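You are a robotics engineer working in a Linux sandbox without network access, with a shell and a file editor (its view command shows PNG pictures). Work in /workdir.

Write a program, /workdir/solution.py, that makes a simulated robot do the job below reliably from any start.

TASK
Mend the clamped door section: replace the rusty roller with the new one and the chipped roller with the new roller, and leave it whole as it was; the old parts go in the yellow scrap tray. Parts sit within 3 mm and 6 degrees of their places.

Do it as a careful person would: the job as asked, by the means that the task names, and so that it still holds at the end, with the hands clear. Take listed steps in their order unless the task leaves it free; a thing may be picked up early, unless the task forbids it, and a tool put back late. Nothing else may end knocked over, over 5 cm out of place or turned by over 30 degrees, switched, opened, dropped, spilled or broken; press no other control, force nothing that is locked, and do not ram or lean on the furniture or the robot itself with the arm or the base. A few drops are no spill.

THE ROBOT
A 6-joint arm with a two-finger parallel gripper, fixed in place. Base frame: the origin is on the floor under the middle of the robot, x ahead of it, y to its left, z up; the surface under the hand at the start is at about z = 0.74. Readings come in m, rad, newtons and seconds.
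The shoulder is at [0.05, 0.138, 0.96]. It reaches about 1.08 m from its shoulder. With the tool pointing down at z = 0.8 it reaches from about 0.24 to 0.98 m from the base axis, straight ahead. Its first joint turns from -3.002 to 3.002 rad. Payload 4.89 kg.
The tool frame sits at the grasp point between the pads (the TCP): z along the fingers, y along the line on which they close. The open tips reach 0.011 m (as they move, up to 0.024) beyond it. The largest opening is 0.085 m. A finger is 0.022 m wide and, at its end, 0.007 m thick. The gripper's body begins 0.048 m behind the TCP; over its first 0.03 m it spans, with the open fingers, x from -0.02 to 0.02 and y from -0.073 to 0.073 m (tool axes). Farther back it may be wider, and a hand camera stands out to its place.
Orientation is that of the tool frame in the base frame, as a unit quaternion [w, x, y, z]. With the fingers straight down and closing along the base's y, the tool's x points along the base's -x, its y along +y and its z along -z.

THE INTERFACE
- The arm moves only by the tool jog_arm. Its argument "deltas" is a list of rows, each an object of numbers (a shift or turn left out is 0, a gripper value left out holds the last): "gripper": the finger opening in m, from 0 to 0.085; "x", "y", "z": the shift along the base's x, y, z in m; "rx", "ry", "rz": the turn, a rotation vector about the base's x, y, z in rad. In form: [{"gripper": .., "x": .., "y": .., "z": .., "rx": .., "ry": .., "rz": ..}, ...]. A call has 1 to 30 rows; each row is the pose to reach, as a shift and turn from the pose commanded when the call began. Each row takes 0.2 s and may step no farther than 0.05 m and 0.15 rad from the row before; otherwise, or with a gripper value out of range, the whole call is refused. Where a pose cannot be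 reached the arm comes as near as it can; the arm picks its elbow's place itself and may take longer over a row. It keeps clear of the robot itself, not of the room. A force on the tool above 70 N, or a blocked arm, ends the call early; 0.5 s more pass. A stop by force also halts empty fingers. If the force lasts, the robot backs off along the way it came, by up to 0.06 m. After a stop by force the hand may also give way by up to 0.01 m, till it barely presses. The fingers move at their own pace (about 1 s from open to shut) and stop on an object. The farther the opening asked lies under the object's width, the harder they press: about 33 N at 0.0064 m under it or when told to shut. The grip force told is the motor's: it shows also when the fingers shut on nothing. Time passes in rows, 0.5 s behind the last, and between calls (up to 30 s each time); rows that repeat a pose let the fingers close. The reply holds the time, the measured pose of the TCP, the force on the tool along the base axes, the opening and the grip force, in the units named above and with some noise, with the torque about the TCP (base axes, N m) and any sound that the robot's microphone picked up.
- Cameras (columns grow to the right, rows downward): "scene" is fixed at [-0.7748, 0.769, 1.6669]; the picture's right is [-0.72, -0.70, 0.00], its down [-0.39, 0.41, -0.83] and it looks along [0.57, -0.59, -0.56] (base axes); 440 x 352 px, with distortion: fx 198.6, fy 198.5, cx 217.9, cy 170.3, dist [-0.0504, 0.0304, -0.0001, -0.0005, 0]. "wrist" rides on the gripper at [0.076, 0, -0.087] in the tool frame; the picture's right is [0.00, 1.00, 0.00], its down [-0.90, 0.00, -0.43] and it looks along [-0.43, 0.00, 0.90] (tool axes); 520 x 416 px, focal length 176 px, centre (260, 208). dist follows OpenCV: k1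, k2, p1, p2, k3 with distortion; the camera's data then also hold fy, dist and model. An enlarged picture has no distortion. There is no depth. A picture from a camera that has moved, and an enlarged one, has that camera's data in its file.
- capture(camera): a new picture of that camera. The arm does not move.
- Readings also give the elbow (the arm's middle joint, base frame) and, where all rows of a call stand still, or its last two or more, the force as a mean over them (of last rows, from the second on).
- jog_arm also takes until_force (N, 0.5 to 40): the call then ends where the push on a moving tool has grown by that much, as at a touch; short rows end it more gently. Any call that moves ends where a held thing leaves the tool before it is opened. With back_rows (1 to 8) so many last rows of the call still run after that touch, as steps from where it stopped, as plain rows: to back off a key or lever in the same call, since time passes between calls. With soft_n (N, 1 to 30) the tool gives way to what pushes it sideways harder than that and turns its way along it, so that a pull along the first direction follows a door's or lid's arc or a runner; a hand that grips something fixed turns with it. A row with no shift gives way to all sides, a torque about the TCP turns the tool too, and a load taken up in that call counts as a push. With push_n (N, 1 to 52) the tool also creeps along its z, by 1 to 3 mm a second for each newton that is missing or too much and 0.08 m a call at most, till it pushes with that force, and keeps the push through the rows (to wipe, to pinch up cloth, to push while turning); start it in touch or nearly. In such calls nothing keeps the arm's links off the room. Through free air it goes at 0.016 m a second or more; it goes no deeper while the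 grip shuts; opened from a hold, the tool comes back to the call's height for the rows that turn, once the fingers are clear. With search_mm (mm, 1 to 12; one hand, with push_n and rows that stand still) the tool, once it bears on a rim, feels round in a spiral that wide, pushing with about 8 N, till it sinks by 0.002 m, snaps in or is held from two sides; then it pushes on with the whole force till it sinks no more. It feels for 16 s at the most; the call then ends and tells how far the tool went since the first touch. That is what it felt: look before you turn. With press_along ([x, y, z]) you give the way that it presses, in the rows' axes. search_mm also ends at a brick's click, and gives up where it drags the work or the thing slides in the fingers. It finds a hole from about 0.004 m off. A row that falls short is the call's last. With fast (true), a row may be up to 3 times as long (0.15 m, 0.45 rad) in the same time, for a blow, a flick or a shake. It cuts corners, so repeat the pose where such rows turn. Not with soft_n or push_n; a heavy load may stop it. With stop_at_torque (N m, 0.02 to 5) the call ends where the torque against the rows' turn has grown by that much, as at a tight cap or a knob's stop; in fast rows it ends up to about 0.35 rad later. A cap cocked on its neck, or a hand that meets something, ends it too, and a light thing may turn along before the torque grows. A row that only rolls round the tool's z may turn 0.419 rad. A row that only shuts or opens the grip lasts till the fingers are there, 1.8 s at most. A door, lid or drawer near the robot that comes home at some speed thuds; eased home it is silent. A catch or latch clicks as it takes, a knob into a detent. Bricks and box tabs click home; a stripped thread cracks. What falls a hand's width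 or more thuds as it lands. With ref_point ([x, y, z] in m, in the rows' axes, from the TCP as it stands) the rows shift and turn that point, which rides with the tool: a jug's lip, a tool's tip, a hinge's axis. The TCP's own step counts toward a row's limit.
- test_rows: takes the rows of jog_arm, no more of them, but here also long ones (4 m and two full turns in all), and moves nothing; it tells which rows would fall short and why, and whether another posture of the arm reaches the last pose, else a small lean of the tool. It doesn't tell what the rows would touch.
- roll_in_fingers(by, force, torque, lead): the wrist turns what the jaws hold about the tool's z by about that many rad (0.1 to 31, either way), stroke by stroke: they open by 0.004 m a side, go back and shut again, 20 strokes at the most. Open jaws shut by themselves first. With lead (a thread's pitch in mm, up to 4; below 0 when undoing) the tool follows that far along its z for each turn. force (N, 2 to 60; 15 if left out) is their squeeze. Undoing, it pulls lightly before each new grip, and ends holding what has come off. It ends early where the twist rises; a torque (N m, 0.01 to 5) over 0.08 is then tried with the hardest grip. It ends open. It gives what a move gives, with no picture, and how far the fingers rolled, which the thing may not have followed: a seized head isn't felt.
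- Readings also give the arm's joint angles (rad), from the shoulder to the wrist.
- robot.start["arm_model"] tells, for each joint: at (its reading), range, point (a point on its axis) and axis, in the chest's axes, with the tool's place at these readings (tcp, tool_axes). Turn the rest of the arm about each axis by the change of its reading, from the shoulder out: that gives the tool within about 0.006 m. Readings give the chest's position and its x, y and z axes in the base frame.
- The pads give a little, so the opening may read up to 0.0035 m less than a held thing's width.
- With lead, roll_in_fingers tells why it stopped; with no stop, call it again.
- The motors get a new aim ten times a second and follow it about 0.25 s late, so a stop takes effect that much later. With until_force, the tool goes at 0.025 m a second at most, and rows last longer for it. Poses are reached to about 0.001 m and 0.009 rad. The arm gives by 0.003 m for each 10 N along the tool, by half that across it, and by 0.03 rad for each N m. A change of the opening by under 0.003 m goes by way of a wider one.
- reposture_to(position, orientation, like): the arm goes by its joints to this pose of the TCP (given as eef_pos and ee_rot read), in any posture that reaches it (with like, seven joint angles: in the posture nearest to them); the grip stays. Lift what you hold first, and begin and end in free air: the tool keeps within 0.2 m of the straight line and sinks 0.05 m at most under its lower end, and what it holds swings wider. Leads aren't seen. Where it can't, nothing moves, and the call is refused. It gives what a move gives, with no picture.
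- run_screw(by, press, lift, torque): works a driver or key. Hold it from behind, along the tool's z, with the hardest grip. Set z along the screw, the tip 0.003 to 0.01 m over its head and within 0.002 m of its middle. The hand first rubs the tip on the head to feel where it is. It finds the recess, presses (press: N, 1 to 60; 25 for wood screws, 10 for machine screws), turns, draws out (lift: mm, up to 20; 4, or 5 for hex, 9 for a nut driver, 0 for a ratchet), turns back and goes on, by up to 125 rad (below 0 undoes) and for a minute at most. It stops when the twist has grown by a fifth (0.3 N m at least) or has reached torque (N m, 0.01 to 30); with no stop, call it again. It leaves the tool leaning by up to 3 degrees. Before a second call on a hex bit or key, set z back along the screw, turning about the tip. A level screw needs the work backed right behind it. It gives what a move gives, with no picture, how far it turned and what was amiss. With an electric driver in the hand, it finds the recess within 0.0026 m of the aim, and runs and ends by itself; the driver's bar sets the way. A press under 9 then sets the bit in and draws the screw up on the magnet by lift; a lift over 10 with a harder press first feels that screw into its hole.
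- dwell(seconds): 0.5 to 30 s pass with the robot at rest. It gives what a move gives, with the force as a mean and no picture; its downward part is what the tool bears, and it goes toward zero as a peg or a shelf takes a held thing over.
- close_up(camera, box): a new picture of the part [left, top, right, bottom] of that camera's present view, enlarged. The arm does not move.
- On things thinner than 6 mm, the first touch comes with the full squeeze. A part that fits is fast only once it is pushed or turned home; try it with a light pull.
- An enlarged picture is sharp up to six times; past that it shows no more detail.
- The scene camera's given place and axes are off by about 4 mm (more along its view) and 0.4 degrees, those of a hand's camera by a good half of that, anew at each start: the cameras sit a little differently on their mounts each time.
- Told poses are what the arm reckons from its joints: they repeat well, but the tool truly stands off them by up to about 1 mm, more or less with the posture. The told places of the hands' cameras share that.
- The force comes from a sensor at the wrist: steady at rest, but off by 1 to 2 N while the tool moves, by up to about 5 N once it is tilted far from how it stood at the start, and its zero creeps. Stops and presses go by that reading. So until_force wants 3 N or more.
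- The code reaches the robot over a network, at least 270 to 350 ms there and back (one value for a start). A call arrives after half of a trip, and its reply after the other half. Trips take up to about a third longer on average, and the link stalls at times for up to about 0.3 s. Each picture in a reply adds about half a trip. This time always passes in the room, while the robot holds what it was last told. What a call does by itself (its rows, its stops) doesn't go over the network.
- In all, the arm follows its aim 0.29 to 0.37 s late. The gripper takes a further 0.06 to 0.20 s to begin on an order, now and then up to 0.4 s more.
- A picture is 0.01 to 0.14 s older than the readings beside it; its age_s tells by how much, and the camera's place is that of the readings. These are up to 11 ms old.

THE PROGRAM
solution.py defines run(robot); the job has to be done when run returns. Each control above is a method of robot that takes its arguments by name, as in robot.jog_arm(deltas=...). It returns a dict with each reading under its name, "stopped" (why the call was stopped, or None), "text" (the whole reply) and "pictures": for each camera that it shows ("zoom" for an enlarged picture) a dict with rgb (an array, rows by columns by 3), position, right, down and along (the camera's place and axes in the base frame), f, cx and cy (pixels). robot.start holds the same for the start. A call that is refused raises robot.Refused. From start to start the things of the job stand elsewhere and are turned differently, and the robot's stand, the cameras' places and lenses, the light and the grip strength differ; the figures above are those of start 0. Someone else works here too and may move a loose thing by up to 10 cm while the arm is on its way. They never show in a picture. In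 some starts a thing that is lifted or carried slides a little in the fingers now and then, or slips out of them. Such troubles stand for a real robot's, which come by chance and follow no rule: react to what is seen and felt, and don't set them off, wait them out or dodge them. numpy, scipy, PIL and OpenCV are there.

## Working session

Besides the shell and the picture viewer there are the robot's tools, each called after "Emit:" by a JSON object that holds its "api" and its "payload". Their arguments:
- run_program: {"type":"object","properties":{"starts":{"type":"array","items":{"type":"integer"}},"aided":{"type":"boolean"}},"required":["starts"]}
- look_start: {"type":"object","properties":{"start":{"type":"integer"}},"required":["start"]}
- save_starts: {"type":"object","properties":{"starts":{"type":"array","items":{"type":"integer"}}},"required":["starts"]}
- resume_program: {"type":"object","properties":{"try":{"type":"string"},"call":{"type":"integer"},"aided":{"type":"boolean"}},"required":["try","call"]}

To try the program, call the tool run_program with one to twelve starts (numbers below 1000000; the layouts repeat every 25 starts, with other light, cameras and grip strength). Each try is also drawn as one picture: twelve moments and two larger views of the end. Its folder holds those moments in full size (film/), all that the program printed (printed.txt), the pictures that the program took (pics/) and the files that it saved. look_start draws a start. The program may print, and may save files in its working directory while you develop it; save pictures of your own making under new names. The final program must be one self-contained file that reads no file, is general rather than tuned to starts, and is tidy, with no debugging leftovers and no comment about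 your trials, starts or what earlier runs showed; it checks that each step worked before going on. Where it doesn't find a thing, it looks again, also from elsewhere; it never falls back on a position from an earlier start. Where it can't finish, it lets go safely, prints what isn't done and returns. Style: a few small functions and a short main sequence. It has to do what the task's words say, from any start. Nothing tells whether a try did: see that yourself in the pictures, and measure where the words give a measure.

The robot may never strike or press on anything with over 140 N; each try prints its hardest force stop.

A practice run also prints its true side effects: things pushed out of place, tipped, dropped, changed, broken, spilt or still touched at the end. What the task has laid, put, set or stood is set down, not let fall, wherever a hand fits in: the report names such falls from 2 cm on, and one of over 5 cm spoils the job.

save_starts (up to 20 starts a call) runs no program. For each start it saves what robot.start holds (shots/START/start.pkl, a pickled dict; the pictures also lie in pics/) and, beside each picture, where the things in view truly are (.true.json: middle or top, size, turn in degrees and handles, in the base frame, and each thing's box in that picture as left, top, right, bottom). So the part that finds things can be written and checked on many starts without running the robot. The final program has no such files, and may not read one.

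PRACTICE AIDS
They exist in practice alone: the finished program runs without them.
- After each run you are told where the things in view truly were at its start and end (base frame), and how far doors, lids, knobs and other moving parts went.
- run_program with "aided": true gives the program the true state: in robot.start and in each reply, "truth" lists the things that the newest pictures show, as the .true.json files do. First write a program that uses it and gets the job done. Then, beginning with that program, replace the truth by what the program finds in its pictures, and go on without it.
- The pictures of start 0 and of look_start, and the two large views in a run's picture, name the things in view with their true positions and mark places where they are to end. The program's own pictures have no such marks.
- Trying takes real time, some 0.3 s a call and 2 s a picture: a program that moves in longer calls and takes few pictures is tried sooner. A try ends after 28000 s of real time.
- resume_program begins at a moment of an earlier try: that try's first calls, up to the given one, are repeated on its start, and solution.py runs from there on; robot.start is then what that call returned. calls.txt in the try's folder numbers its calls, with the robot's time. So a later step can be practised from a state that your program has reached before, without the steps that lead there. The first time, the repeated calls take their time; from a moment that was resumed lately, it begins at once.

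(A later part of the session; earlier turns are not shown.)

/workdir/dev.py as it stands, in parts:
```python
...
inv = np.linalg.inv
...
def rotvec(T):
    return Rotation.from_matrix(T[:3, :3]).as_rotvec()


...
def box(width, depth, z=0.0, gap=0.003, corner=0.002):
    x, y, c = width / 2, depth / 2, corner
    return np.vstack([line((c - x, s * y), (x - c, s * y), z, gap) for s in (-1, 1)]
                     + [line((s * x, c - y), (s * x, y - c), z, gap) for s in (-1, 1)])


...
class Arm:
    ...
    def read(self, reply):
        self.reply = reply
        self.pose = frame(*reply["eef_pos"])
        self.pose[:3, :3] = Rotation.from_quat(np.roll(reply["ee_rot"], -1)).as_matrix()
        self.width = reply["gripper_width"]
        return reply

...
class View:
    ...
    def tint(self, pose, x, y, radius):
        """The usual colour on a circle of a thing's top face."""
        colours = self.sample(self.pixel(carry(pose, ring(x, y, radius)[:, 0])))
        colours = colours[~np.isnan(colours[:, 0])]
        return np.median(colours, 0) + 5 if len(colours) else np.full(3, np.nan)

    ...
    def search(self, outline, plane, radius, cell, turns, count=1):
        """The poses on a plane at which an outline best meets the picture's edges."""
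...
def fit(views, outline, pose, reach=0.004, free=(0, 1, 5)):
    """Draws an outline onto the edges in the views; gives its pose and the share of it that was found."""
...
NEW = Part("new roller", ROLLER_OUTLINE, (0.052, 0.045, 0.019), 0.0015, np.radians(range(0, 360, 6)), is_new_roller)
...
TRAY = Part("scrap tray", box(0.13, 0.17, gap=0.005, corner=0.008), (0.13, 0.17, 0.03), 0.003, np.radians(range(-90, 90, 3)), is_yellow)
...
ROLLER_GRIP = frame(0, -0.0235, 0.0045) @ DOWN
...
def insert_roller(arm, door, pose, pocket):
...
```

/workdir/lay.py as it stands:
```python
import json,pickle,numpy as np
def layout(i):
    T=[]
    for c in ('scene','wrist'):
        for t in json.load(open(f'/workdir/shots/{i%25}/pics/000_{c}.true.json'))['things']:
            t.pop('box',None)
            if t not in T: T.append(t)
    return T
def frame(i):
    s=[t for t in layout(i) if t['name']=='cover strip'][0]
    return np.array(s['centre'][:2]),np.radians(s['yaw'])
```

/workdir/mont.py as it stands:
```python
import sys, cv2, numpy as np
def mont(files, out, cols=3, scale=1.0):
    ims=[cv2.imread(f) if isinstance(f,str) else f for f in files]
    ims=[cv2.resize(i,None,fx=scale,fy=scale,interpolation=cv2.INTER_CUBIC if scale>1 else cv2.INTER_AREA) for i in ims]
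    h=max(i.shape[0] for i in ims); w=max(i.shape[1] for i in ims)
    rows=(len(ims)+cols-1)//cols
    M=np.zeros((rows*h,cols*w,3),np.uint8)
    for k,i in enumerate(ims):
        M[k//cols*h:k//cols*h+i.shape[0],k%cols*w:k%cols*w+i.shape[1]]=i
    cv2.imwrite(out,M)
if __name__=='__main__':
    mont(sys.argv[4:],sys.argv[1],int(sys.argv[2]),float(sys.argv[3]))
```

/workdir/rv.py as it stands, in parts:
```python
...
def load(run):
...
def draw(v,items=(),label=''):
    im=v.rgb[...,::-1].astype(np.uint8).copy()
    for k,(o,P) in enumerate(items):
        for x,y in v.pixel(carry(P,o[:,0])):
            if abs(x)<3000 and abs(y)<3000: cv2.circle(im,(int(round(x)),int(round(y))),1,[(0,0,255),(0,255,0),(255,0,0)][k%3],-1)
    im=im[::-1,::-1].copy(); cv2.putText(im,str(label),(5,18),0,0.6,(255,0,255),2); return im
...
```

Emit:
{"api": "run_program", "payload": {"starts": [0,114,115,116,117,118,119,135], "aided": true}}

```text
start 0: the program ran to its end; ended at 401 s after 194 calls; force stops 0; side effects: none; picture: runs/016_start0/film.png
truly, at the start (base frame, m): new roller middle [0.463, 0.593, 0.749], turned -2.0 degrees; new roller middle [0.496, 0.736, 0.749], turned 108.0 degrees; cover strip middle [0.675, 0.506, 0.799], turned -45.0 degrees; rusty roller middle [0.551, 0.615, 0.777], turned -45.0 degrees; yellow scrap tray top [0.966, 0.304, 0.744], turned -31.0 degrees
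truly, at the end (base frame, m): new roller middle [0.452, 0.59, 0.749], turned 6.0 degrees; new roller middle [0.552, 0.615, 0.777], turned -45.0 degrees; push rivet middle [0.559, 0.622, 0.784], turned -45.0 degrees; push rivet middle [0.418, 0.678, 0.763], turned -45.0 degrees; cover strip middle [0.513, 0.343, 0.747], turned -45.0 degrees; chipped roller middle [0.951, 0.277, 0.772], turned -31.0 degrees; yellow scrap tray top [0.966, 0.304, 0.744], turned -31.0 degrees; new roller wheel middle [0.453, 0.577, 0.749], turned to 3.7 degrees (shut 0.0, open 360.0); new roller wheel middle [0.542, 0.605, 0.777], turned to -0.2 degrees (shut 0.0, open 360.0); end block middle [0.361, 0.849, 0.752], turned -42.0 degrees; leaflet middle [0.744, 0.737, 0.875], turned -46.0 degrees; side plate middle [0.227, 0.87, 0.751], turned -45.0 degrees; grease tub middle [0.552, 0.962, 0.775], turned -33.0 degrees; knurled nut middle [0.344, 0.963, 0.746], turned -45.0 degrees; grooved wheel middle [0.274, 0.939, 0.746], turned -45.0 degrees
truly, parts that move: chipped roller wheel turns from 0 (shut) to 360 (open) degrees: 0 at the start, 0 to 0 on the way, 0 at the end; rusty roller wheel turns from 0 (shut) to 360 (open) degrees: 0 at the start, 0 to 0 on the way, -0 at the end; new roller wheel turns from 0 (shut) to 360 (open) degrees: 0 at the start, 0 to 3.7 on the way, 3.7 at the end; new roller wheel turns from 0 (shut) to 360 (open) degrees: 0 at the start, 0 to 0 on the way, 0 at the end; new roller wheel turns from 0 (shut) to 360 (open) degrees: 0 at the start, 0 to 0 on the way, 0 at the end; new roller wheel turns from 0 (shut) to 360 (open) degrees: 0.1 at the start, 0.1 to 0.1 on the way, 0.1 at the end; new roller wheel turns from 0 (shut) to 360 (open) degrees: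 0.2 at the start, 0.2 to 0.2 on the way, 0.2 at the end; new roller wheel turns from 0 (shut) to 360 (open) degrees: 0.1 at the start, 0.1 to 0.1 on the way, 0.1 at the end
CRASH  held thing left the tool; the commanded pose is now the measured one

start 114: the program ran to its end; ended at 471 s after 231 calls; force stops 0; side effects: none; picture: runs/016_start114/film.png
truly, at the start (base frame, m): new roller middle [0.599, 0.579, 0.749], turned 161.0 degrees; new roller middle [0.552, 0.696, 0.749], turned -127.0 degrees; cover strip middle [0.64, 0.4, 0.799], turned -45.0 degrees; rusty roller middle [0.516, 0.509, 0.777], turned -45.0 degrees; chipped roller middle [0.749, 0.276, 0.777], turned -45.0 degrees; yellow scrap tray top [0.787, 0.105, 0.744], turned -48.0 degrees; rusty roller wheel middle [0.506, 0.499, 0.777], turned to 0.0 degrees (shut 0.0, open 360.0); end block middle [0.325, 0.744, 0.752], turned -42.0 degrees; side plate middle [0.191, 0.764, 0.751], turned -45.0 degrees; plate rest middle [0.191, 0.764, 0.745], turned -45.0 degrees
truly, at the end (base frame, m): new roller middle [0.749, 0.276, 0.777], turned -45.0 degrees; new roller middle [0.516, 0.51, 0.777], turned -45.0 degrees; cover strip middle [0.64, 0.4, 0.799], turned -45.0 degrees; rusty roller middle [0.818, 0.134, 0.753], turned -47.0 degrees; chipped roller middle [0.764, 0.084, 0.753], turned -47.0 degrees; yellow scrap tray top [0.787, 0.105, 0.744], turned -48.0 degrees; new roller wheel middle [0.506, 0.5, 0.777], turned to 34.7 degrees (shut 0.0, open 360.0); end block middle [0.325, 0.744, 0.752], turned -42.0 degrees; grease tub middle [0.516, 0.856, 0.775], turned -33.0 degrees; new roller wheel middle [0.74, 0.266, 0.777], turned to 21.8 degrees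 (shut 0.0, open 360.0); axle cap middle [0.343, 0.81, 0.747], turned -45.0 degrees; spacer ring middle [0.278, 0.78, 0.744], turned -45.0 degrees; leaflet middle [0.918, 0.582, 0.875], turned -41.0 degrees
truly, parts that move: rusty roller wheel turns from 0 (shut) to 360 (open) degrees: 0 at the start, 0 to 0 on the way, 0 at the end; chipped roller wheel turns from 0 (shut) to 360 (open) degrees: 0 at the start, 0 to 0 on the way, 0 at the end; new roller wheel turns from 0 (shut) to 360 (open) degrees: 0 at the start, 0 to 0 on the way, 0 at the end; new roller wheel turns from 0 (shut) to 360 (open) degrees: 0 at the start, 0 to 0 on the way, 0 at the end; new roller wheel turns from 0 (shut) to 360 (open) degrees: 0 at the start, 0 to 34.7 on the way, 34.7 at the end; new roller wheel turns from 0 (shut) to 360 (open) degrees: 34.7 at the start, 34.7 to 34.7 on the way, 34.7 at the end; new roller wheel turns from 0 (shut) to 360 (open) degrees: 21.8 at the start, 21.8 to 21.8 on the way, 21.8 at the end

start 115: the program ran to its end; ended at 168 s after 82 calls; force stops 0; side effects: none; picture: runs/016_start115/film.png
truly, at the start (base frame, m): new roller middle [0.481, 0.797, 0.749], turned 109.0 degrees; new roller middle [0.633, 0.682, 0.749], turned -164.0 degrees; cover strip middle [0.711, 0.47, 0.799], turned -45.0 degrees; rusty roller middle [0.587, 0.579, 0.777], turned -45.0 degrees; chipped roller middle [0.82, 0.346, 0.777], turned -45.0 degrees; yellow scrap tray top [0.89, 0.162, 0.744], turned -33.0 degrees; chipped roller wheel middle [0.81, 0.337, 0.777], turned to 0.0 degrees (shut 0.0, open 360.0)
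truly, at the end (base frame, m): new roller middle [0.481, 0.797, 0.749], turned 109.0 degrees; new roller middle [0.633, 0.682, 0.749], turned -164.0 degrees; cover strip middle [0.547, 0.307, 0.747], turned -45.0 degrees; yellow scrap tray top [0.89, 0.162, 0.744], turned -33.0 degrees; axle cap middle [0.414, 0.88, 0.747], turned -45.0 degrees; end block middle [0.396, 0.814, 0.752], turned -42.0 degrees; knurled nut middle [0.379, 0.928, 0.746], turned -45.0 degrees; spacer ring middle [0.349, 0.851, 0.744], turned -45.0 degrees; grooved wheel middle [0.31, 0.904, 0.746], turned -45.0 degrees; new roller wheel middle [0.494, 0.802, 0.749], turned to 0.0 degrees (shut 0.0, open 360.0); sweeper brush middle [0.325, 0.976, 0.751], turned -49.0 degrees; side plate middle [0.262, 0.835, 0.751], turned -45.0 degrees; grease tub middle [0.587, 0.926, 0.775], turned -33.0 degrees; flanged bush middle [0.257, 0.943, 0.747], turned -45.0 degrees; bearing box middle [0.629, 1.068, 0.77], turned -42.0 degrees; new roller wheel middle [0.629, 0.695, 0.749], turned to 0.0 degrees (shut 0.0, open 360.0)
truly, parts that move: chipped roller wheel turns from 0 (shut) to 360 (open) degrees: 0 at the start, 0 to 0 on the way, 0 at the end; rusty roller wheel turns from 0 (shut) to 360 (open) degrees: 0 at the start, 0 to 0 on the way, 0 at the end; new roller wheel turns from 0 (shut) to 360 (open) degrees: 0 at the start, 0 to 0 on the way, 0 at the end; new roller wheel turns from 0 (shut) to 360 (open) degrees: 0 at the start, 0 to 0 on the way, 0 at the end; new roller wheel turns from 0 (shut) to 360 (open) degrees: 0 at the start, 0 to 0 on the way, 0 at the end
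CRASH <run_path>.Miss: no scrap tray was found

start 116: the program ran to its end; ended at 12 s after 5 calls; force stops 0; side effects: none; picture: runs/016_start116/film.png
truly, at the start (base frame, m): new roller middle [0.322, 0.693, 0.749], turned -110.0 degrees; new roller middle [0.501, 0.688, 0.749], turned -91.0 degrees; cover strip middle [0.569, 0.4, 0.799], turned -45.0 degrees; rusty roller middle [0.445, 0.509, 0.777], turned -45.0 degrees; chipped roller middle [0.678, 0.275, 0.777], turned -45.0 degrees; yellow scrap tray top [0.889, 0.198, 0.744], turned -25.0 degrees; side plate middle [0.121, 0.764, 0.751], turned -45.0 degrees; plate rest middle [0.121, 0.764, 0.745], turned -45.0 degrees; new roller wheel middle [0.31, 0.698, 0.749], turned to 0.0 degrees (shut 0.0, open 360.0); end block middle [0.255, 0.743, 0.752], turned -42.0 degrees; rusty roller wheel middle [0.436, 0.499, 0.777], turned to 0.0 degrees (shut 0.0, open 360.0)
truly, at the end (base frame, m): new roller middle [0.322, 0.693, 0.749], turned -110.0 degrees; new roller middle [0.501, 0.688, 0.749], turned -91.0 degrees; cover strip middle [0.569, 0.4, 0.799], turned -45.0 degrees; rusty roller middle [0.445, 0.509, 0.777], turned -45.0 degrees; yellow scrap tray top [0.889, 0.198, 0.744], turned -25.0 degrees
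truly, parts that move: new roller wheel turns from 0 (shut) to 360 (open) degrees: 0 at the start, 0 to 0 on the way, 0 at the end; rusty roller wheel turns from 0 (shut) to 360 (open) degrees: 0 at the start, 0 to 0 on the way, 0 at the end; new roller wheel turns from 0 (shut) to 360 (open) degrees: 0 at the start, 0 to 0 on the way, 0 at the end; new roller wheel turns from 0 (shut) to 360 (open) degrees: 0 at the start, 0 to 0 on the way, 0 at the end; chipped roller wheel turns from 0 (shut) to 360 (open) degrees: 0 at the start, 0 to 0 on the way, 0 at the end
CRASH <run_path>.Miss: the arm fell short

start 117: the program ran to its end; ended at 165 s after 86 calls; force stops 0; side effects: none; picture: runs/016_start117/film.png
truly, at the start (base frame, m): new roller middle [0.424, 0.759, 0.749], turned 87.0 degrees; new roller middle [0.305, 0.842, 0.749], turned 162.0 degrees; cover strip middle [0.534, 0.506, 0.799], turned -45.0 degrees; rusty roller middle [0.41, 0.615, 0.777], turned -45.0 degrees; chipped roller middle [0.643, 0.382, 0.777], turned -45.0 degrees; yellow scrap tray top [0.804, 0.286, 0.744], turned -45.0 degrees; chipped roller wheel middle [0.633, 0.372, 0.777], turned to 0.0 degrees (shut 0.0, open 360.0); rusty roller wheel middle [0.4, 0.605, 0.777], turned to 0.0 degrees (shut 0.0, open 360.0); yellow scrap tray middle [0.804, 0.286, 0.755], turned -45.0 degrees; leaflet middle [0.729, 0.652, 0.875], turned -37.0 degrees
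truly, at the end (base frame, m): new roller middle [0.424, 0.759, 0.749], turned 87.0 degrees; new roller middle [0.305, 0.842, 0.749], turned 162.0 degrees; cover strip middle [0.371, 0.343, 0.747], turned -45.0 degrees; yellow scrap tray top [0.804, 0.286, 0.744], turned -45.0 degrees; axle cap middle [0.237, 0.916, 0.747], turned -45.0 degrees; end block middle [0.219, 0.85, 0.752], turned -42.0 degrees; knurled nut middle [0.202, 0.963, 0.746], turned -45.0 degrees; new roller wheel middle [0.31, 0.855, 0.749], turned to 0.0 degrees (shut 0.0, open 360.0); spacer ring middle [0.171, 0.886, 0.744], turned -45.0 degrees; grooved wheel middle [0.133, 0.939, 0.746], turned -45.0 degrees; grease tub middle [0.41, 0.962, 0.775], turned -33.0 degrees; sweeper brush middle [0.148, 1.011, 0.751], turned -49.0 degrees; side plate middle [0.085, 0.87, 0.751], turned -45.0 degrees; flanged bush middle [0.08, 0.978, 0.747], turned -45.0 degrees; bearing box middle [0.452, 1.103, 0.77], turned -42.0 degrees; leaflet middle [0.14, 1.272, 0.873], turned -45.0 degrees
truly, parts that move: chipped roller wheel turns from 0 (shut) to 360 (open) degrees: 0 at the start, 0 to 0 on the way, 0 at the end; rusty roller wheel turns from 0 (shut) to 360 (open) degrees: 0 at the start, 0 to 0 on the way, 0 at the end; new roller wheel turns from 0 (shut) to 360 (open) degrees: 0 at the start, 0 to 0 on the way, 0 at the end; new roller wheel turns from 0 (shut) to 360 (open) degrees: 0 at the start, 0 to 0 on the way, 0 at the end; new roller wheel turns from 0 (shut) to 360 (open) degrees: 0 at the start, 0 to 0 on the way, 0 at the end
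CRASH <run_path>.Miss: no scrap tray was found

start 118: the program ran to its end; ended at 456 s after 229 calls; force stops 0; side effects: none; picture: runs/016_start118/film.png
truly, at the start (base frame, m): new roller middle [0.446, 0.776, 0.749], turned -88.0 degrees; new roller middle [0.58, 0.737, 0.749], turned -38.0 degrees; cover strip middle [0.64, 0.541, 0.799], turned -45.0 degrees; rusty roller middle [0.516, 0.65, 0.777], turned -45.0 degrees; chipped roller middle [0.749, 0.417, 0.777], turned -45.0 degrees; yellow scrap tray top [0.943, 0.298, 0.744], turned -22.0 degrees
truly, at the end (base frame, m): new roller middle [0.516, 0.651, 0.777], turned -45.0 degrees; new roller middle [0.749, 0.417, 0.777], turned -45.0 degrees; cover strip middle [0.64, 0.541, 0.799], turned -45.0 degrees; chipped roller middle [0.931, 0.267, 0.772], turned -22.0 degrees; yellow scrap tray top [0.943, 0.298, 0.744], turned -22.0 degrees; new roller wheel middle [0.506, 0.641, 0.777], turned to 37.6 degrees (shut 0.0, open 360.0); end block middle [0.325, 0.885, 0.752], turned -42.0 degrees; grease tub middle [0.516, 0.997, 0.775], turned -33.0 degrees; new roller wheel middle [0.74, 0.408, 0.777], turned to -0.1 degrees (shut 0.0, open 360.0); leaflet middle [0.875, 0.784, 0.875], turned -48.0 degrees; axle cap middle [0.343, 0.951, 0.747], turned -45.0 degrees; spacer ring middle [0.278, 0.921, 0.744], turned -45.0 degrees
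truly, parts that move: chipped roller wheel turns from 0 (shut) to 360 (open) degrees: 0 at the start, -0.2 to 0 on the way, -0.2 at the end; rusty roller wheel turns from 0 (shut) to 360 (open) degrees: 0 at the start, 0 to 0 on the way, -0 at the end; new roller wheel turns from 0 (shut) to 360 (open) degrees: 0 at the start, -0.1 to 37.6 on the way, 37.6 at the end; new roller wheel turns from 0 (shut) to 360 (open) degrees: 0 at the start, 0 to 0 on the way, 0 at the end; new roller wheel turns from 0 (shut) to 360 (open) degrees: 0 at the start, 0 to 0 on the way, 0 at the end; new roller wheel turns from 0 (shut) to 360 (open) degrees: 37.6 at the start, 37.6 to 37.6 on the way, 37.6 at the end; new roller wheel turns from 0 (shut) to 360 (open) degrees: -0.1 at the start, -0.1 to -0.1 on the way, -0.1 at the end

start 119: the program ran to its end; ended at 465 s after 233 calls; force stops 0; side effects: none; picture: runs/016_start119/film.png
truly, at the start (base frame, m): new roller middle [0.374, 0.697, 0.749], turned 58.0 degrees; new roller middle [0.514, 0.606, 0.749], turned -53.0 degrees; cover strip middle [0.64, 0.4, 0.799], turned -45.0 degrees; rusty roller middle [0.516, 0.509, 0.777], turned -45.0 degrees; chipped roller middle [0.749, 0.276, 0.777], turned -45.0 degrees; yellow scrap tray top [0.932, 0.292, 0.744], turned -52.0 degrees
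truly, at the end (base frame, m): new roller middle [0.749, 0.276, 0.777], turned -45.0 degrees; new roller middle [0.516, 0.51, 0.777], turned -45.0 degrees; cover strip middle [0.64, 0.4, 0.799], turned -45.0 degrees; rusty roller middle [0.967, 0.319, 0.753], turned -53.0 degrees; chipped roller middle [0.906, 0.272, 0.753], turned -52.0 degrees; yellow scrap tray top [0.932, 0.292, 0.744], turned -52.0 degrees; new roller wheel middle [0.739, 0.267, 0.777], turned to 3.5 degrees (shut 0.0, open 360.0); chipped roller wheel middle [0.896, 0.264, 0.753], turned to 0.0 degrees (shut 0.0, open 360.0); yellow scrap tray middle [0.932, 0.292, 0.755], turned -52.0 degrees; leaflet middle [0.788, 0.616, 0.875], turned -36.0 degrees; new roller wheel middle [0.506, 0.5, 0.777], turned to 0.1 degrees (shut 0.0, open 360.0)
truly, parts that move: rusty roller wheel turns from 0 (shut) to 360 (open) degrees: 0 at the start, 0 to 0 on the way, 0 at the end; chipped roller wheel turns from 0 (shut) to 360 (open) degrees: 0 at the start, 0 to 0 on the way, 0 at the end; new roller wheel turns from 0 (shut) to 360 (open) degrees: 0 at the start, 0 to 0 on the way, 0 at the end; new roller wheel turns from 0 (shut) to 360 (open) degrees: 0 at the start, 0 to 0 on the way, 0 at the end; new roller wheel turns from 0 (shut) to 360 (open) degrees: 0 at the start, 0 to 3.5 on the way, 3.5 at the end; new roller wheel turns from 0 (shut) to 360 (open) degrees: 0.1 at the start, 0.1 to 0.1 on the way, 0.1 at the end; new roller wheel turns from 0 (shut) to 360 (open) degrees: 3.5 at the start, 3.5 to 3.5 on the way, 3.5 at the end

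start 135: the program ran to its end; ended at 177 s after 85 calls; force stops 0; side effects: none; picture: runs/016_start135/film.png
truly, at the start (base frame, m): new roller middle [0.457, 0.899, 0.749], turned -75.0 degrees; new roller middle [0.556, 0.735, 0.749], turned 123.0 degrees; cover strip middle [0.605, 0.576, 0.799], turned -45.0 degrees; rusty roller middle [0.48, 0.686, 0.777], turned -45.0 degrees; chipped roller middle [0.714, 0.452, 0.777], turned -45.0 degrees; yellow scrap tray top [0.848, 0.319, 0.744], turned -40.0 degrees
truly, at the end (base frame, m): new roller middle [0.457, 0.9, 0.749], turned -76.0 degrees; new roller middle [0.556, 0.735, 0.749], turned 123.0 degrees; cover strip middle [0.442, 0.414, 0.747], turned -45.0 degrees; rusty roller middle [0.873, 0.35, 0.753], turned -39.0 degrees; yellow scrap tray top [0.848, 0.319, 0.744], turned -40.0 degrees; new roller wheel middle [0.444, 0.896, 0.749], turned to -0.0 degrees (shut 0.0, open 360.0); grease tub middle [0.481, 1.032, 0.775], turned -33.0 degrees; end block middle [0.29, 0.92, 0.752], turned -42.0 degrees; spacer ring middle [0.243, 0.957, 0.744], turned -45.0 degrees; new roller wheel middle [0.568, 0.742, 0.749], turned to 0.0 degrees (shut 0.0, open 360.0); knurled nut middle [0.273, 1.034, 0.746], turned -45.0 degrees; grooved wheel middle [0.204, 1.01, 0.746], turned -45.0 degrees; shim box middle [0.629, 1.082, 0.762], turned -50.0 degrees; side plate middle [0.156, 0.941, 0.751], turned -45.0 degrees; sweeper brush middle [0.219, 1.082, 0.751], turned -49.0 degrees; bearing box middle [0.523, 1.174, 0.77], turned -42.0 degrees
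truly, parts that move: chipped roller wheel turns from 0 (shut) to 360 (open) degrees: 0 at the start, 0 to 0 on the way, 0 at the end; rusty roller wheel turns from 0 (shut) to 360 (open) degrees: 0 at the start, 0 to 0 on the way, 0 at the end; new roller wheel turns from 0 (shut) to 360 (open) degrees: 0 at the start, 0 to 0 on the way, -0 at the end; new roller wheel turns from 0 (shut) to 360 (open) degrees: 0 at the start, 0 to 0 on the way, 0 at the end; new roller wheel turns from 0 (shut) to 360 (open) degrees: 0 at the start, 0 to 0 on the way, 0 at the end; new roller wheel turns from 0 (shut) to 360 (open) degrees: -0 at the start, -0 to -0 on the way, -0 at the end
CRASH  held thing left the tool; the commanded pose is now the measured one
```

```bash
cd /workdir; for s in 0 135; do echo "== $s"; grep -v '^  File\|^    [~a-z_^]\|^Trace\|^         ' runs/016_start$s/log.txt | tail -15 | cut -c1-210; done; echo == 116; head -12 runs/016_start116/log.txt | cut -c1-150; for s in 115 117; do echo == $s;  sed -n '/scrap tray/,$p' runs/016_start$s/log.txt | head -8| cut -c1-150; done
```

```text
== 0
    #187 t389 jog 3 (-0.2117 -0.0877 0.8521 y-136.8) lean0 F(-0.1 0.1 0.2) w0.0665  
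    #188 t391 jog 3 (-0.2110 -0.0869 0.7972 y-136.7) lean0 F(-0.2 -0.2 0.2) w0.0665  
    #189 pic54 new rol(-0.2123 -0.0878 0.7490 y43.0)t0 new rol(-0.1649 -0.0093 0.7770 y-0.0)t0 new rol(-0.2031 -0.0970 0.7490 y45.0)tNone
    < fit [(-0.2122 -0.0875 0.7590 y43.4) 0.8688]
    #190 t393 jog 2 (-0.2120 -0.0881 0.7920 y-136.7) lean0 F(0.6 -0.1 0.4) w0.0665  
    #191 t396 jog 11 until_force=6 (-0.2121 -0.0874 0.7626 y-136.7) lean0 F(-0.1 0.3 0.2) w0.0665  
    #192 t398 jog 3 (-0.2125 -0.0874 0.7629 y-136.6) lean0 F(0.1 -0.1 0.2) w0.0520  
    #193 pic55 new rol(-0.2123 -0.0878 0.7490 y43.0)t0 new rol(-0.1649 -0.0093 0.7770 y-0.0)t0 new rol(-0.2031 -0.0970 0.7490 y45.0)tNone
  < take rel[-0.0003  0.      0.0039]
  > set_down (0.1500 -0.1300 0.7623 y90.0) 0.0660
    #194 t401 jog 4 (-0.2127 -0.0874 0.8467 y-136.8) lean0 F(-0.1 0.3 0.0) w0.0000 stopped in row 4: the held thing left the tool; the commande 
  ! set_down Miss('stopped in row 4: the held thing left the tool; the commanded pose is now the measured one')
! stage_roller Miss('stopped in row 4: the held thing left the tool; the commanded pose is now the measured one')
<run_path>.Miss: stopped in row 4: the held thing left the tool; the commanded pose is now the measured one

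== 135
    #78 t165 jog 3 (-0.3470 0.0974 0.8525 y149.7) lean34 F(1.6 0.4 0.5) w0.0664  
    #79 t167 jog 3 (-0.3467 0.0974 0.8007 y150.2) lean34 F(1.8 0.4 0.2) w0.0664  
    #80 pic23 new rol(-0.3328 0.1229 0.7490 y-30.0)t0 new rol(-0.3392 0.1109 0.7490 y45.0)tNone
    < fit [(-0.3323 0.1240 0.7590 y-30.2) 0.9674]
    #81 t169 jog 2 (-0.3479 0.0977 0.7954 y149.7) lean34 F(1.9 0.2 0.2) w0.0664  
    #82 t172 jog 11 until_force=6 (-0.3477 0.0976 0.7657 y149.7) lean34 F(1.9 0.2 0.1) w0.0664  
    #83 t174 jog 3 (-0.3476 0.0975 0.7658 y149.7) lean34 F(1.8 0.1 0.2) w0.0520  
    #84 pic24 new rol(-0.3328 0.1229 0.7500 y-30.0)t0 new rol(-0.3399 0.1116 0.7500 y45.0)tNone
  < take rel[ 0.0214 -0.0002  0.0229]
  > set_down (-0.2618 -0.1711 0.7657 y44.2) 0.0660
    #85 t177 jog 4 (-0.3477 0.0977 0.8467 y149.8) lean34 F(1.6 0.3 -0.8) w0.0000 stopped in row 4: the held thing left the tool; the commande 
  ! set_down Miss('stopped in row 4: the held thing left the tool; the commanded pose is now the measured one')
! stage_roller Miss('stopped in row 4: the held thing left the tool; the commanded pose is now the measured one')
<run_path>.Miss: stopped in row 4: the held thing left the tool; the commanded pose is now the measured one

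== 116
> find_door
  #1 t4 jog 15 (0.0878 0.4920 1.1500 y-10.0) lean23 F(-1.6 0.8 0.6) w0.0853  
  #2 pic0
  #3 t8 jog 9 (0.3905 0.4789 1.0518 y-33.9) lean0 F(-0.2 1.2 1.0) w0.0853  
  #4 pic1
  < fit [(0.4193 0.4946 0.7920 y-35.0) 0.5213]
  #5 t12 jog 17 (-0.0022 0.4639 1.1166 y4.2) lean16 F(-0.6 0.7 0.4) w0.0853  {'out of reach, approached as far as the arm can': "row 11 (row 11: the a
! find_door Miss('the arm fell short')
Traceback (most recent call last):
  File "solution.py", line 699, in run
    try: _run(_Proxy(robot))
         ~~~~^^^^^^^^^^^^^^^
== 115
  > locate (0.0000 0.0000 0.7920 y-0.0) scrap tray (0.3300 0.0000 0.7920 y-0.0)
    #48 t102 jog 4 (-0.3030 -0.0593 0.8922 y0.1) lean0 F(0.6 0.1 -1.0) w0.0352  
    #49 t106 jog 18 (0.3295 -0.0565 1.0438 y0.0) lean11 F(-1.0 0.4 -1.1) w0.0352  
    #50 pic14
    < fit [(0.3416 -0.0915 0.7700 y12.1) 0.6870]
    < fit [(0.1949 -0.1032 0.7700 y-79.6) 0.6353]
    < fit [(0.3049 0.0540 0.7700 y-77.7) 0.3587]
    < fit [(0.1808 0.1015 0.7700 y-90.1) 0.4293]
== 117
  > locate (-0.0000 0.0000 0.7920 y-0.0) scrap tray (0.3300 0.0000 0.7920 y-0.0)
    #48 t97 jog 4 (-0.3032 -0.0604 0.8919 y0.2) lean0 F(0.1 -0.2 -0.8) w0.0348  
    #49 t102 jog 18 (0.3299 -0.0004 1.0497 y-0.3) lean0 F(0.3 -0.4 0.0) w0.0348  
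    #50 pic14
    < fit [(0.3439 0.0380 0.7700 y0.0) 0.5242]
    < fit [(0.2103 0.0546 0.7700 y0.3) 0.4194]
    < fit [(0.4739 0.0350 0.7700 y-0.1) 0.3584]
    < fit [(0.3404 -0.1162 0.7700 y-89.9) 0.4063]
```

```bash
cd /workdir; grep -h 'off by\|  room' runs/016_start*/log.txt | sed 's/^ *//' | sort | cut -c1-60 | column -c 200; for s in 114 118 119; do tail -22 runs/016_start$s/log.txt | grep 'until\|fit ' | cut -c1-180; done
```

```text
    #216 t441 jog 13 until_force=6 (0.0000 -0.2294 0.7658 y90.0) lean0 F(-0.6 -0.1 0.3) w0.0456  
  #223 t455 jog 22 until_force=20 (0.0002 -0.0004 0.8176 y90.0) lean0 F(-1.5 -2.5 10.6) w0.0239  heard: snap 
  #224 t457 jog 4 until_force=20 (0.0002 -0.0004 0.8176 y90.0) lean0 F(-1.4 -4.2 16.9) w0.0239  
  < fit [(0.0002 0.0002 0.8060 y0.0) 0.9947]
  < fit [(0.0002 -0.0004 0.8075 y-0.0) 0.9949]
    #214 t427 jog 13 until_force=6 (0.0001 -0.2297 0.7661 y90.2) lean0 F(-0.6 0.8 0.0) w0.0455  
  #221 t440 jog 22 until_force=20 (0.0001 0.0001 0.8183 y90.2) lean0 F(-1.5 -1.6 10.7) w0.0239  heard: snap 
  #222 t442 jog 4 until_force=20 (0.0001 0.0001 0.8183 y90.2) lean0 F(-1.3 -3.7 15.8) w0.0239  
  < fit [(-0.0000 0.0003 0.8060 y0.1) 0.9960]
  < fit [(-0.0001 -0.0004 0.8077 y0.0) 0.9967]
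    #218 t434 jog 13 until_force=6 (-0.0006 -0.2297 0.7657 y90.3) lean0 F(0.6 0.4 0.7) w0.0451  
  #225 t448 jog 22 until_force=20 (-0.0005 -0.0000 0.8178 y90.3) lean0 F(-0.7 -2.1 11.1) w0.0241  heard: snap 
  #226 t450 jog 4 until_force=20 (-0.0005 -0.0000 0.8178 y90.3) lean0 F(-1.2 -3.7 17.4) w0.0241  
  < fit [(-0.0001 0.0001 0.8060 y0.1) 0.9950]
  < fit [(-0.0001 -0.0005 0.8075 y0.0) 0.9948]bash: column: command not found
```

```bash
cd /workdir; grep -h 'off by\|  room' runs/016_start*/log.txt | sed 's/^ *//' | sort | cut -c1-50 | paste - - - - | cut -c1-200; grep -o "out of reach.*" runs/016_start116/log.txt | head -1 | cut -c1-500; python3 - <<'EOF'
from rv import *
import lay
ims=[]
for s in (115,117,118):
    d=load(f'016_start{s}'); V=d['views']; t=[t for t in lay.layout(s) if 'tray' in t['name']][0]
    P=frame(*t['top'][:2],0.77,np.radians(t['yaw'])); print(V[14].tint(P,0,0,0.05))
    ims.append(draw(V[14],[(TRAY.outline,P)],s))
d=load('016_start116'); ims+=[draw(v) for v in d['views'][:2]]
ims.append(cv2.resize(cv2.imread('runs/016_start135/film.png'),(520,416)))
for s in (118,135):
  for f in sorted(glob.glob(f'runs/016_start{s}/room*'),key=lambda f:int(re.search(r'room(\d+)',f).group(1)))[1:6]:
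    im=cv2.imread(f)
    if im.shape[0]<200: ims.append(cv2.resize(im,(520,260)))
mont(ims[:12],'v/m.png',3)
o=[]
for i in range(25):
    s=pickle.load(open(f'shots/{i}/start.pkl','rb')); c,y=lay.frame(i); p=s['eef_pos']
    o.append('%.0f/%.0f/%.2f'%(np.degrees(np.arctan2(p[1],p[0])),np.degrees(np.arctan2(c[1],c[0])),p[2]))
print(o)
EOF
```

```text
rivet off by [ 0.     -0.0002  0.0001]	rivet off by [ 0.     -0.0002  0.0002]	rivet off by [ 0.0001  0.0004 -0.0001]	rivet off by [ 0.0002  0.0002 -0.    ]
rivet off by [ 0.0002 -0.0002  0.0001]	rivet off by [ 0.0002 -0.0005 -0.0002]	rivet off by [ 0.0003  0.     -0.0001]	rivet off by [ 0.0003 -0.0002  0.0004]
rivet off by [ 0.0007 -0.      0.    ]	rivet off by [-0.      0.0003  0.0001]	rivet off by [-0.     -0.0001  0.    ]	rivet off by [-0.0001  0.0001 -0.0001]
rivet off by [-0.0004 -0.     -0.0001]	rivet off by [-0.0006  0.0001 -0.0003]	rivet off by [-0.0006  0.0003 -0.    ]	rivet off by [0.0001 0.     0.    ]
rivet off by [0.0004 0.0003 0.0002]	rivet off by [0.0007 0.0001 0.0002]	roller off by [ 0.0004  0.0003 -0.0002]	roller off by [ 0.0005 -0.0001  0.0002]
roller off by [-0.      0.0005  0.0003]	roller off by [-0.0003  0.0001 -0.0001]	roller off by [-0.0004  0.0003  0.0004]	roller off by [0.0002 0.0003 0.0002]
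roller off by [0.0006 0.0001 0.0002]	room -0.0008 0.0021 102	room -0.0019 0.0000 78	room -0.0023 0.0000 126
room -0.0026 0.0000 115	room -0.0037 0.0007 64	room -0.0063 -0.0011 28	room -0.0065 -0.0011 28
room -0.0336 0.0189 24	room -0.0367 0.0011 28	room -0.0415 0.0011 24	room -0.0664 0.0061 20
room -0.0680 0.0161 17	room -0.0836 0.0161 16	room -0.1084 0.0061 20	room 0.0008 0.0046 12
room 0.0027 0.0016 26	room 0.0060 0.0021 113	room 0.0067 0.0038 78	room 0.0166 0.0080 865
room 0.0182 0.0038 855	room 0.0237 0.0113 856	room 0.0290 0.0009 935	room 0.0312 0.0038 935
room 0.0327 0.0023 849	room 0.0335 0.0015 187	room 0.0335 0.0015 187	room 0.0335 0.0015 187
room 0.0335 0.0015 187	room 0.0335 0.0015 187	room 0.0335 0.0015 187	room 0.0335 0.0015 187
room 0.0341 0.0009 846	room 0.0341 0.0009 849	room 0.0341 0.0009 864	strip off by [ 0.     -0.0004 -0.0002]
strip off by [ 0.0001  0.     -0.    ]	strip off by [-0.0002  0.0002  0.    ]		
out of reach, approached as far as the arm can': "row 11 (row 11: the arm would meet the robot's body; short by 0.018 m and 0.035 rad)"}
[217.9209  184.53613  82.2583 ]
[158.2002  136.15527  57.0166 ]
[202.05273 167.45703  62.15625]
['17/37/1.05', '3/40/1.02', '43/29/1.10', '28/44/1.10', '-1/40/1.10', '47/36/1.00', '12/40/1.10', '30/30/1.08', '29/37/1.09', '72/44/1.03', '16/44/1.00', '4/-29/1.05', '55/40/1.07', '-4/36/1.10', '2/32/1.03', '59/33/1.07', '64/35/1.08', '24/43/1.08', '73/40/1.11', '22/32/1.08', '80/40/1.01', '42/32/1.04', '4/33/1.05', '36/37/1.07', '40/34/1.10']
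```

View /workdir/v/m.png

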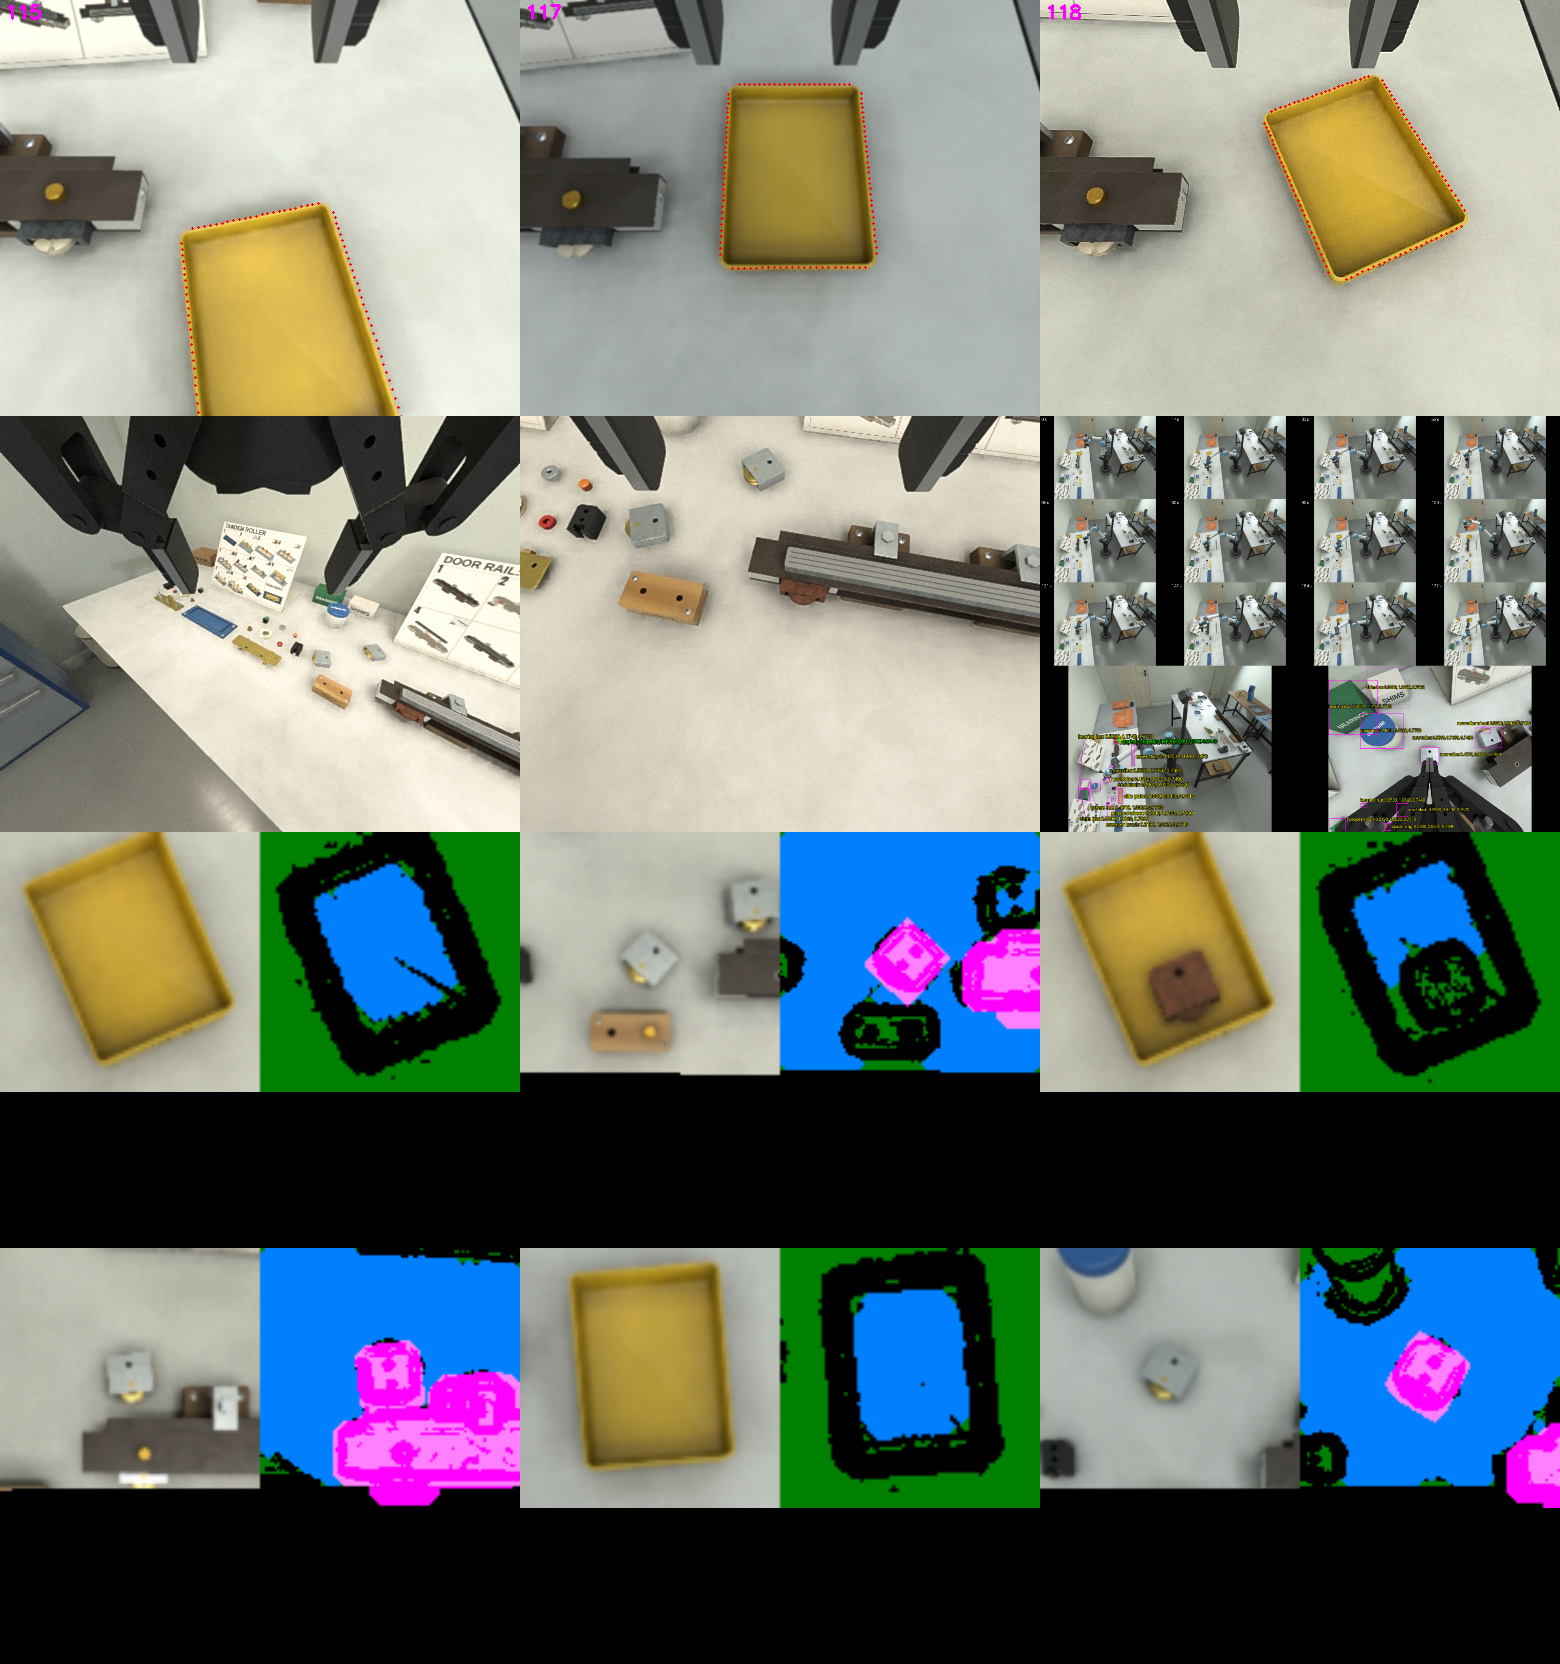

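```bash
cd /workdir; cat > t7.py <<'EOF'
from rv import *
import lay
np.set_printoptions(precision=2,suppress=True,linewidth=200)
for f in sorted(glob.glob('runs/01[56]_*/log.txt')):
    run=f.split('/')[1]; s=int(run.split('start')[1]); L=open(f).read()
    if s==116: continue
    d=load(run); V=d['views']; D=d['D']@frame(z=0.792)
    out=f'{s} door '+re.search(r'< fit \[.*\) ([\d.]+)\]',L).group(1)+' ends '+' '.join(re.findall(r'\) ([\d.]+)\]',L[L.index('> measure_door'):L.index('< measure_door')]))
    k=int(re.search(r'scrap tray.*?pic(\d+)',L,re.S).group(1)); t=[t for t in lay.layout(s) if 'tray' in t['name']][0]; P=frame(*t['top'][:2],0.77,np.radians(t['yaw']))
    out+=' tray '+' '.join('%.2f'%fit([V[k]],box(w,w+0.04,gap=0.005,corner=0.008),P,0.005)[1] for w in (0.124,0.126,0.128))
    out+=' rivet '+' '.join(x[:4] for x in re.findall(r'take rivet.*?< fit \[.*?\) ([\d.]+)\]',L,re.S))
    print(out)
    for m in re.finditer(r'> insert_roller.*?pic(\d+).*?pic(\d+).*?pic(\d+)',L,re.S):
        a,b=int(m.group(2)),int(m.group(3)); Ta,Tb=d['pics'][a]['T'],d['pics'][b]['T']
        h=inv(ROLLER_GRIP); P,sa=fit([V[a]],NEW.outline,Ta@h,0.003,(0,1,2,3,5)); ha=inv(Ta)@P
        P,sb=fit([V[b]],NEW.outline,Tb@ha,0.003,(0,1,2,3,5)); hb=inv(Tb)@P
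        f6=lambda E:np.r_[E[:3,3]*1000,np.degrees(rotvec(E))]
        print('    abs',f6(inv(h)@ha),'%.2f'%sa,' slide',f6(inv(ha)@hb),'%.2f'%sb)
EOF
python3 t7.py
```

```text
113 door 0.9213 ends 0.9963 0.7933 tray 0.88 0.79 0.71 rivet 0.68 0.95 0.73Traceback (most recent call last):
  File "/workdir/t7.py", line 14, in <module>
    a,b=int(m.group(2)),int(m.group(3)); Ta,Tb=d['pics'][a]['T'],d['pics'][b]['T']
                                               ~~~~~~~~~~~~^^^^^
KeyError: 'T'
```

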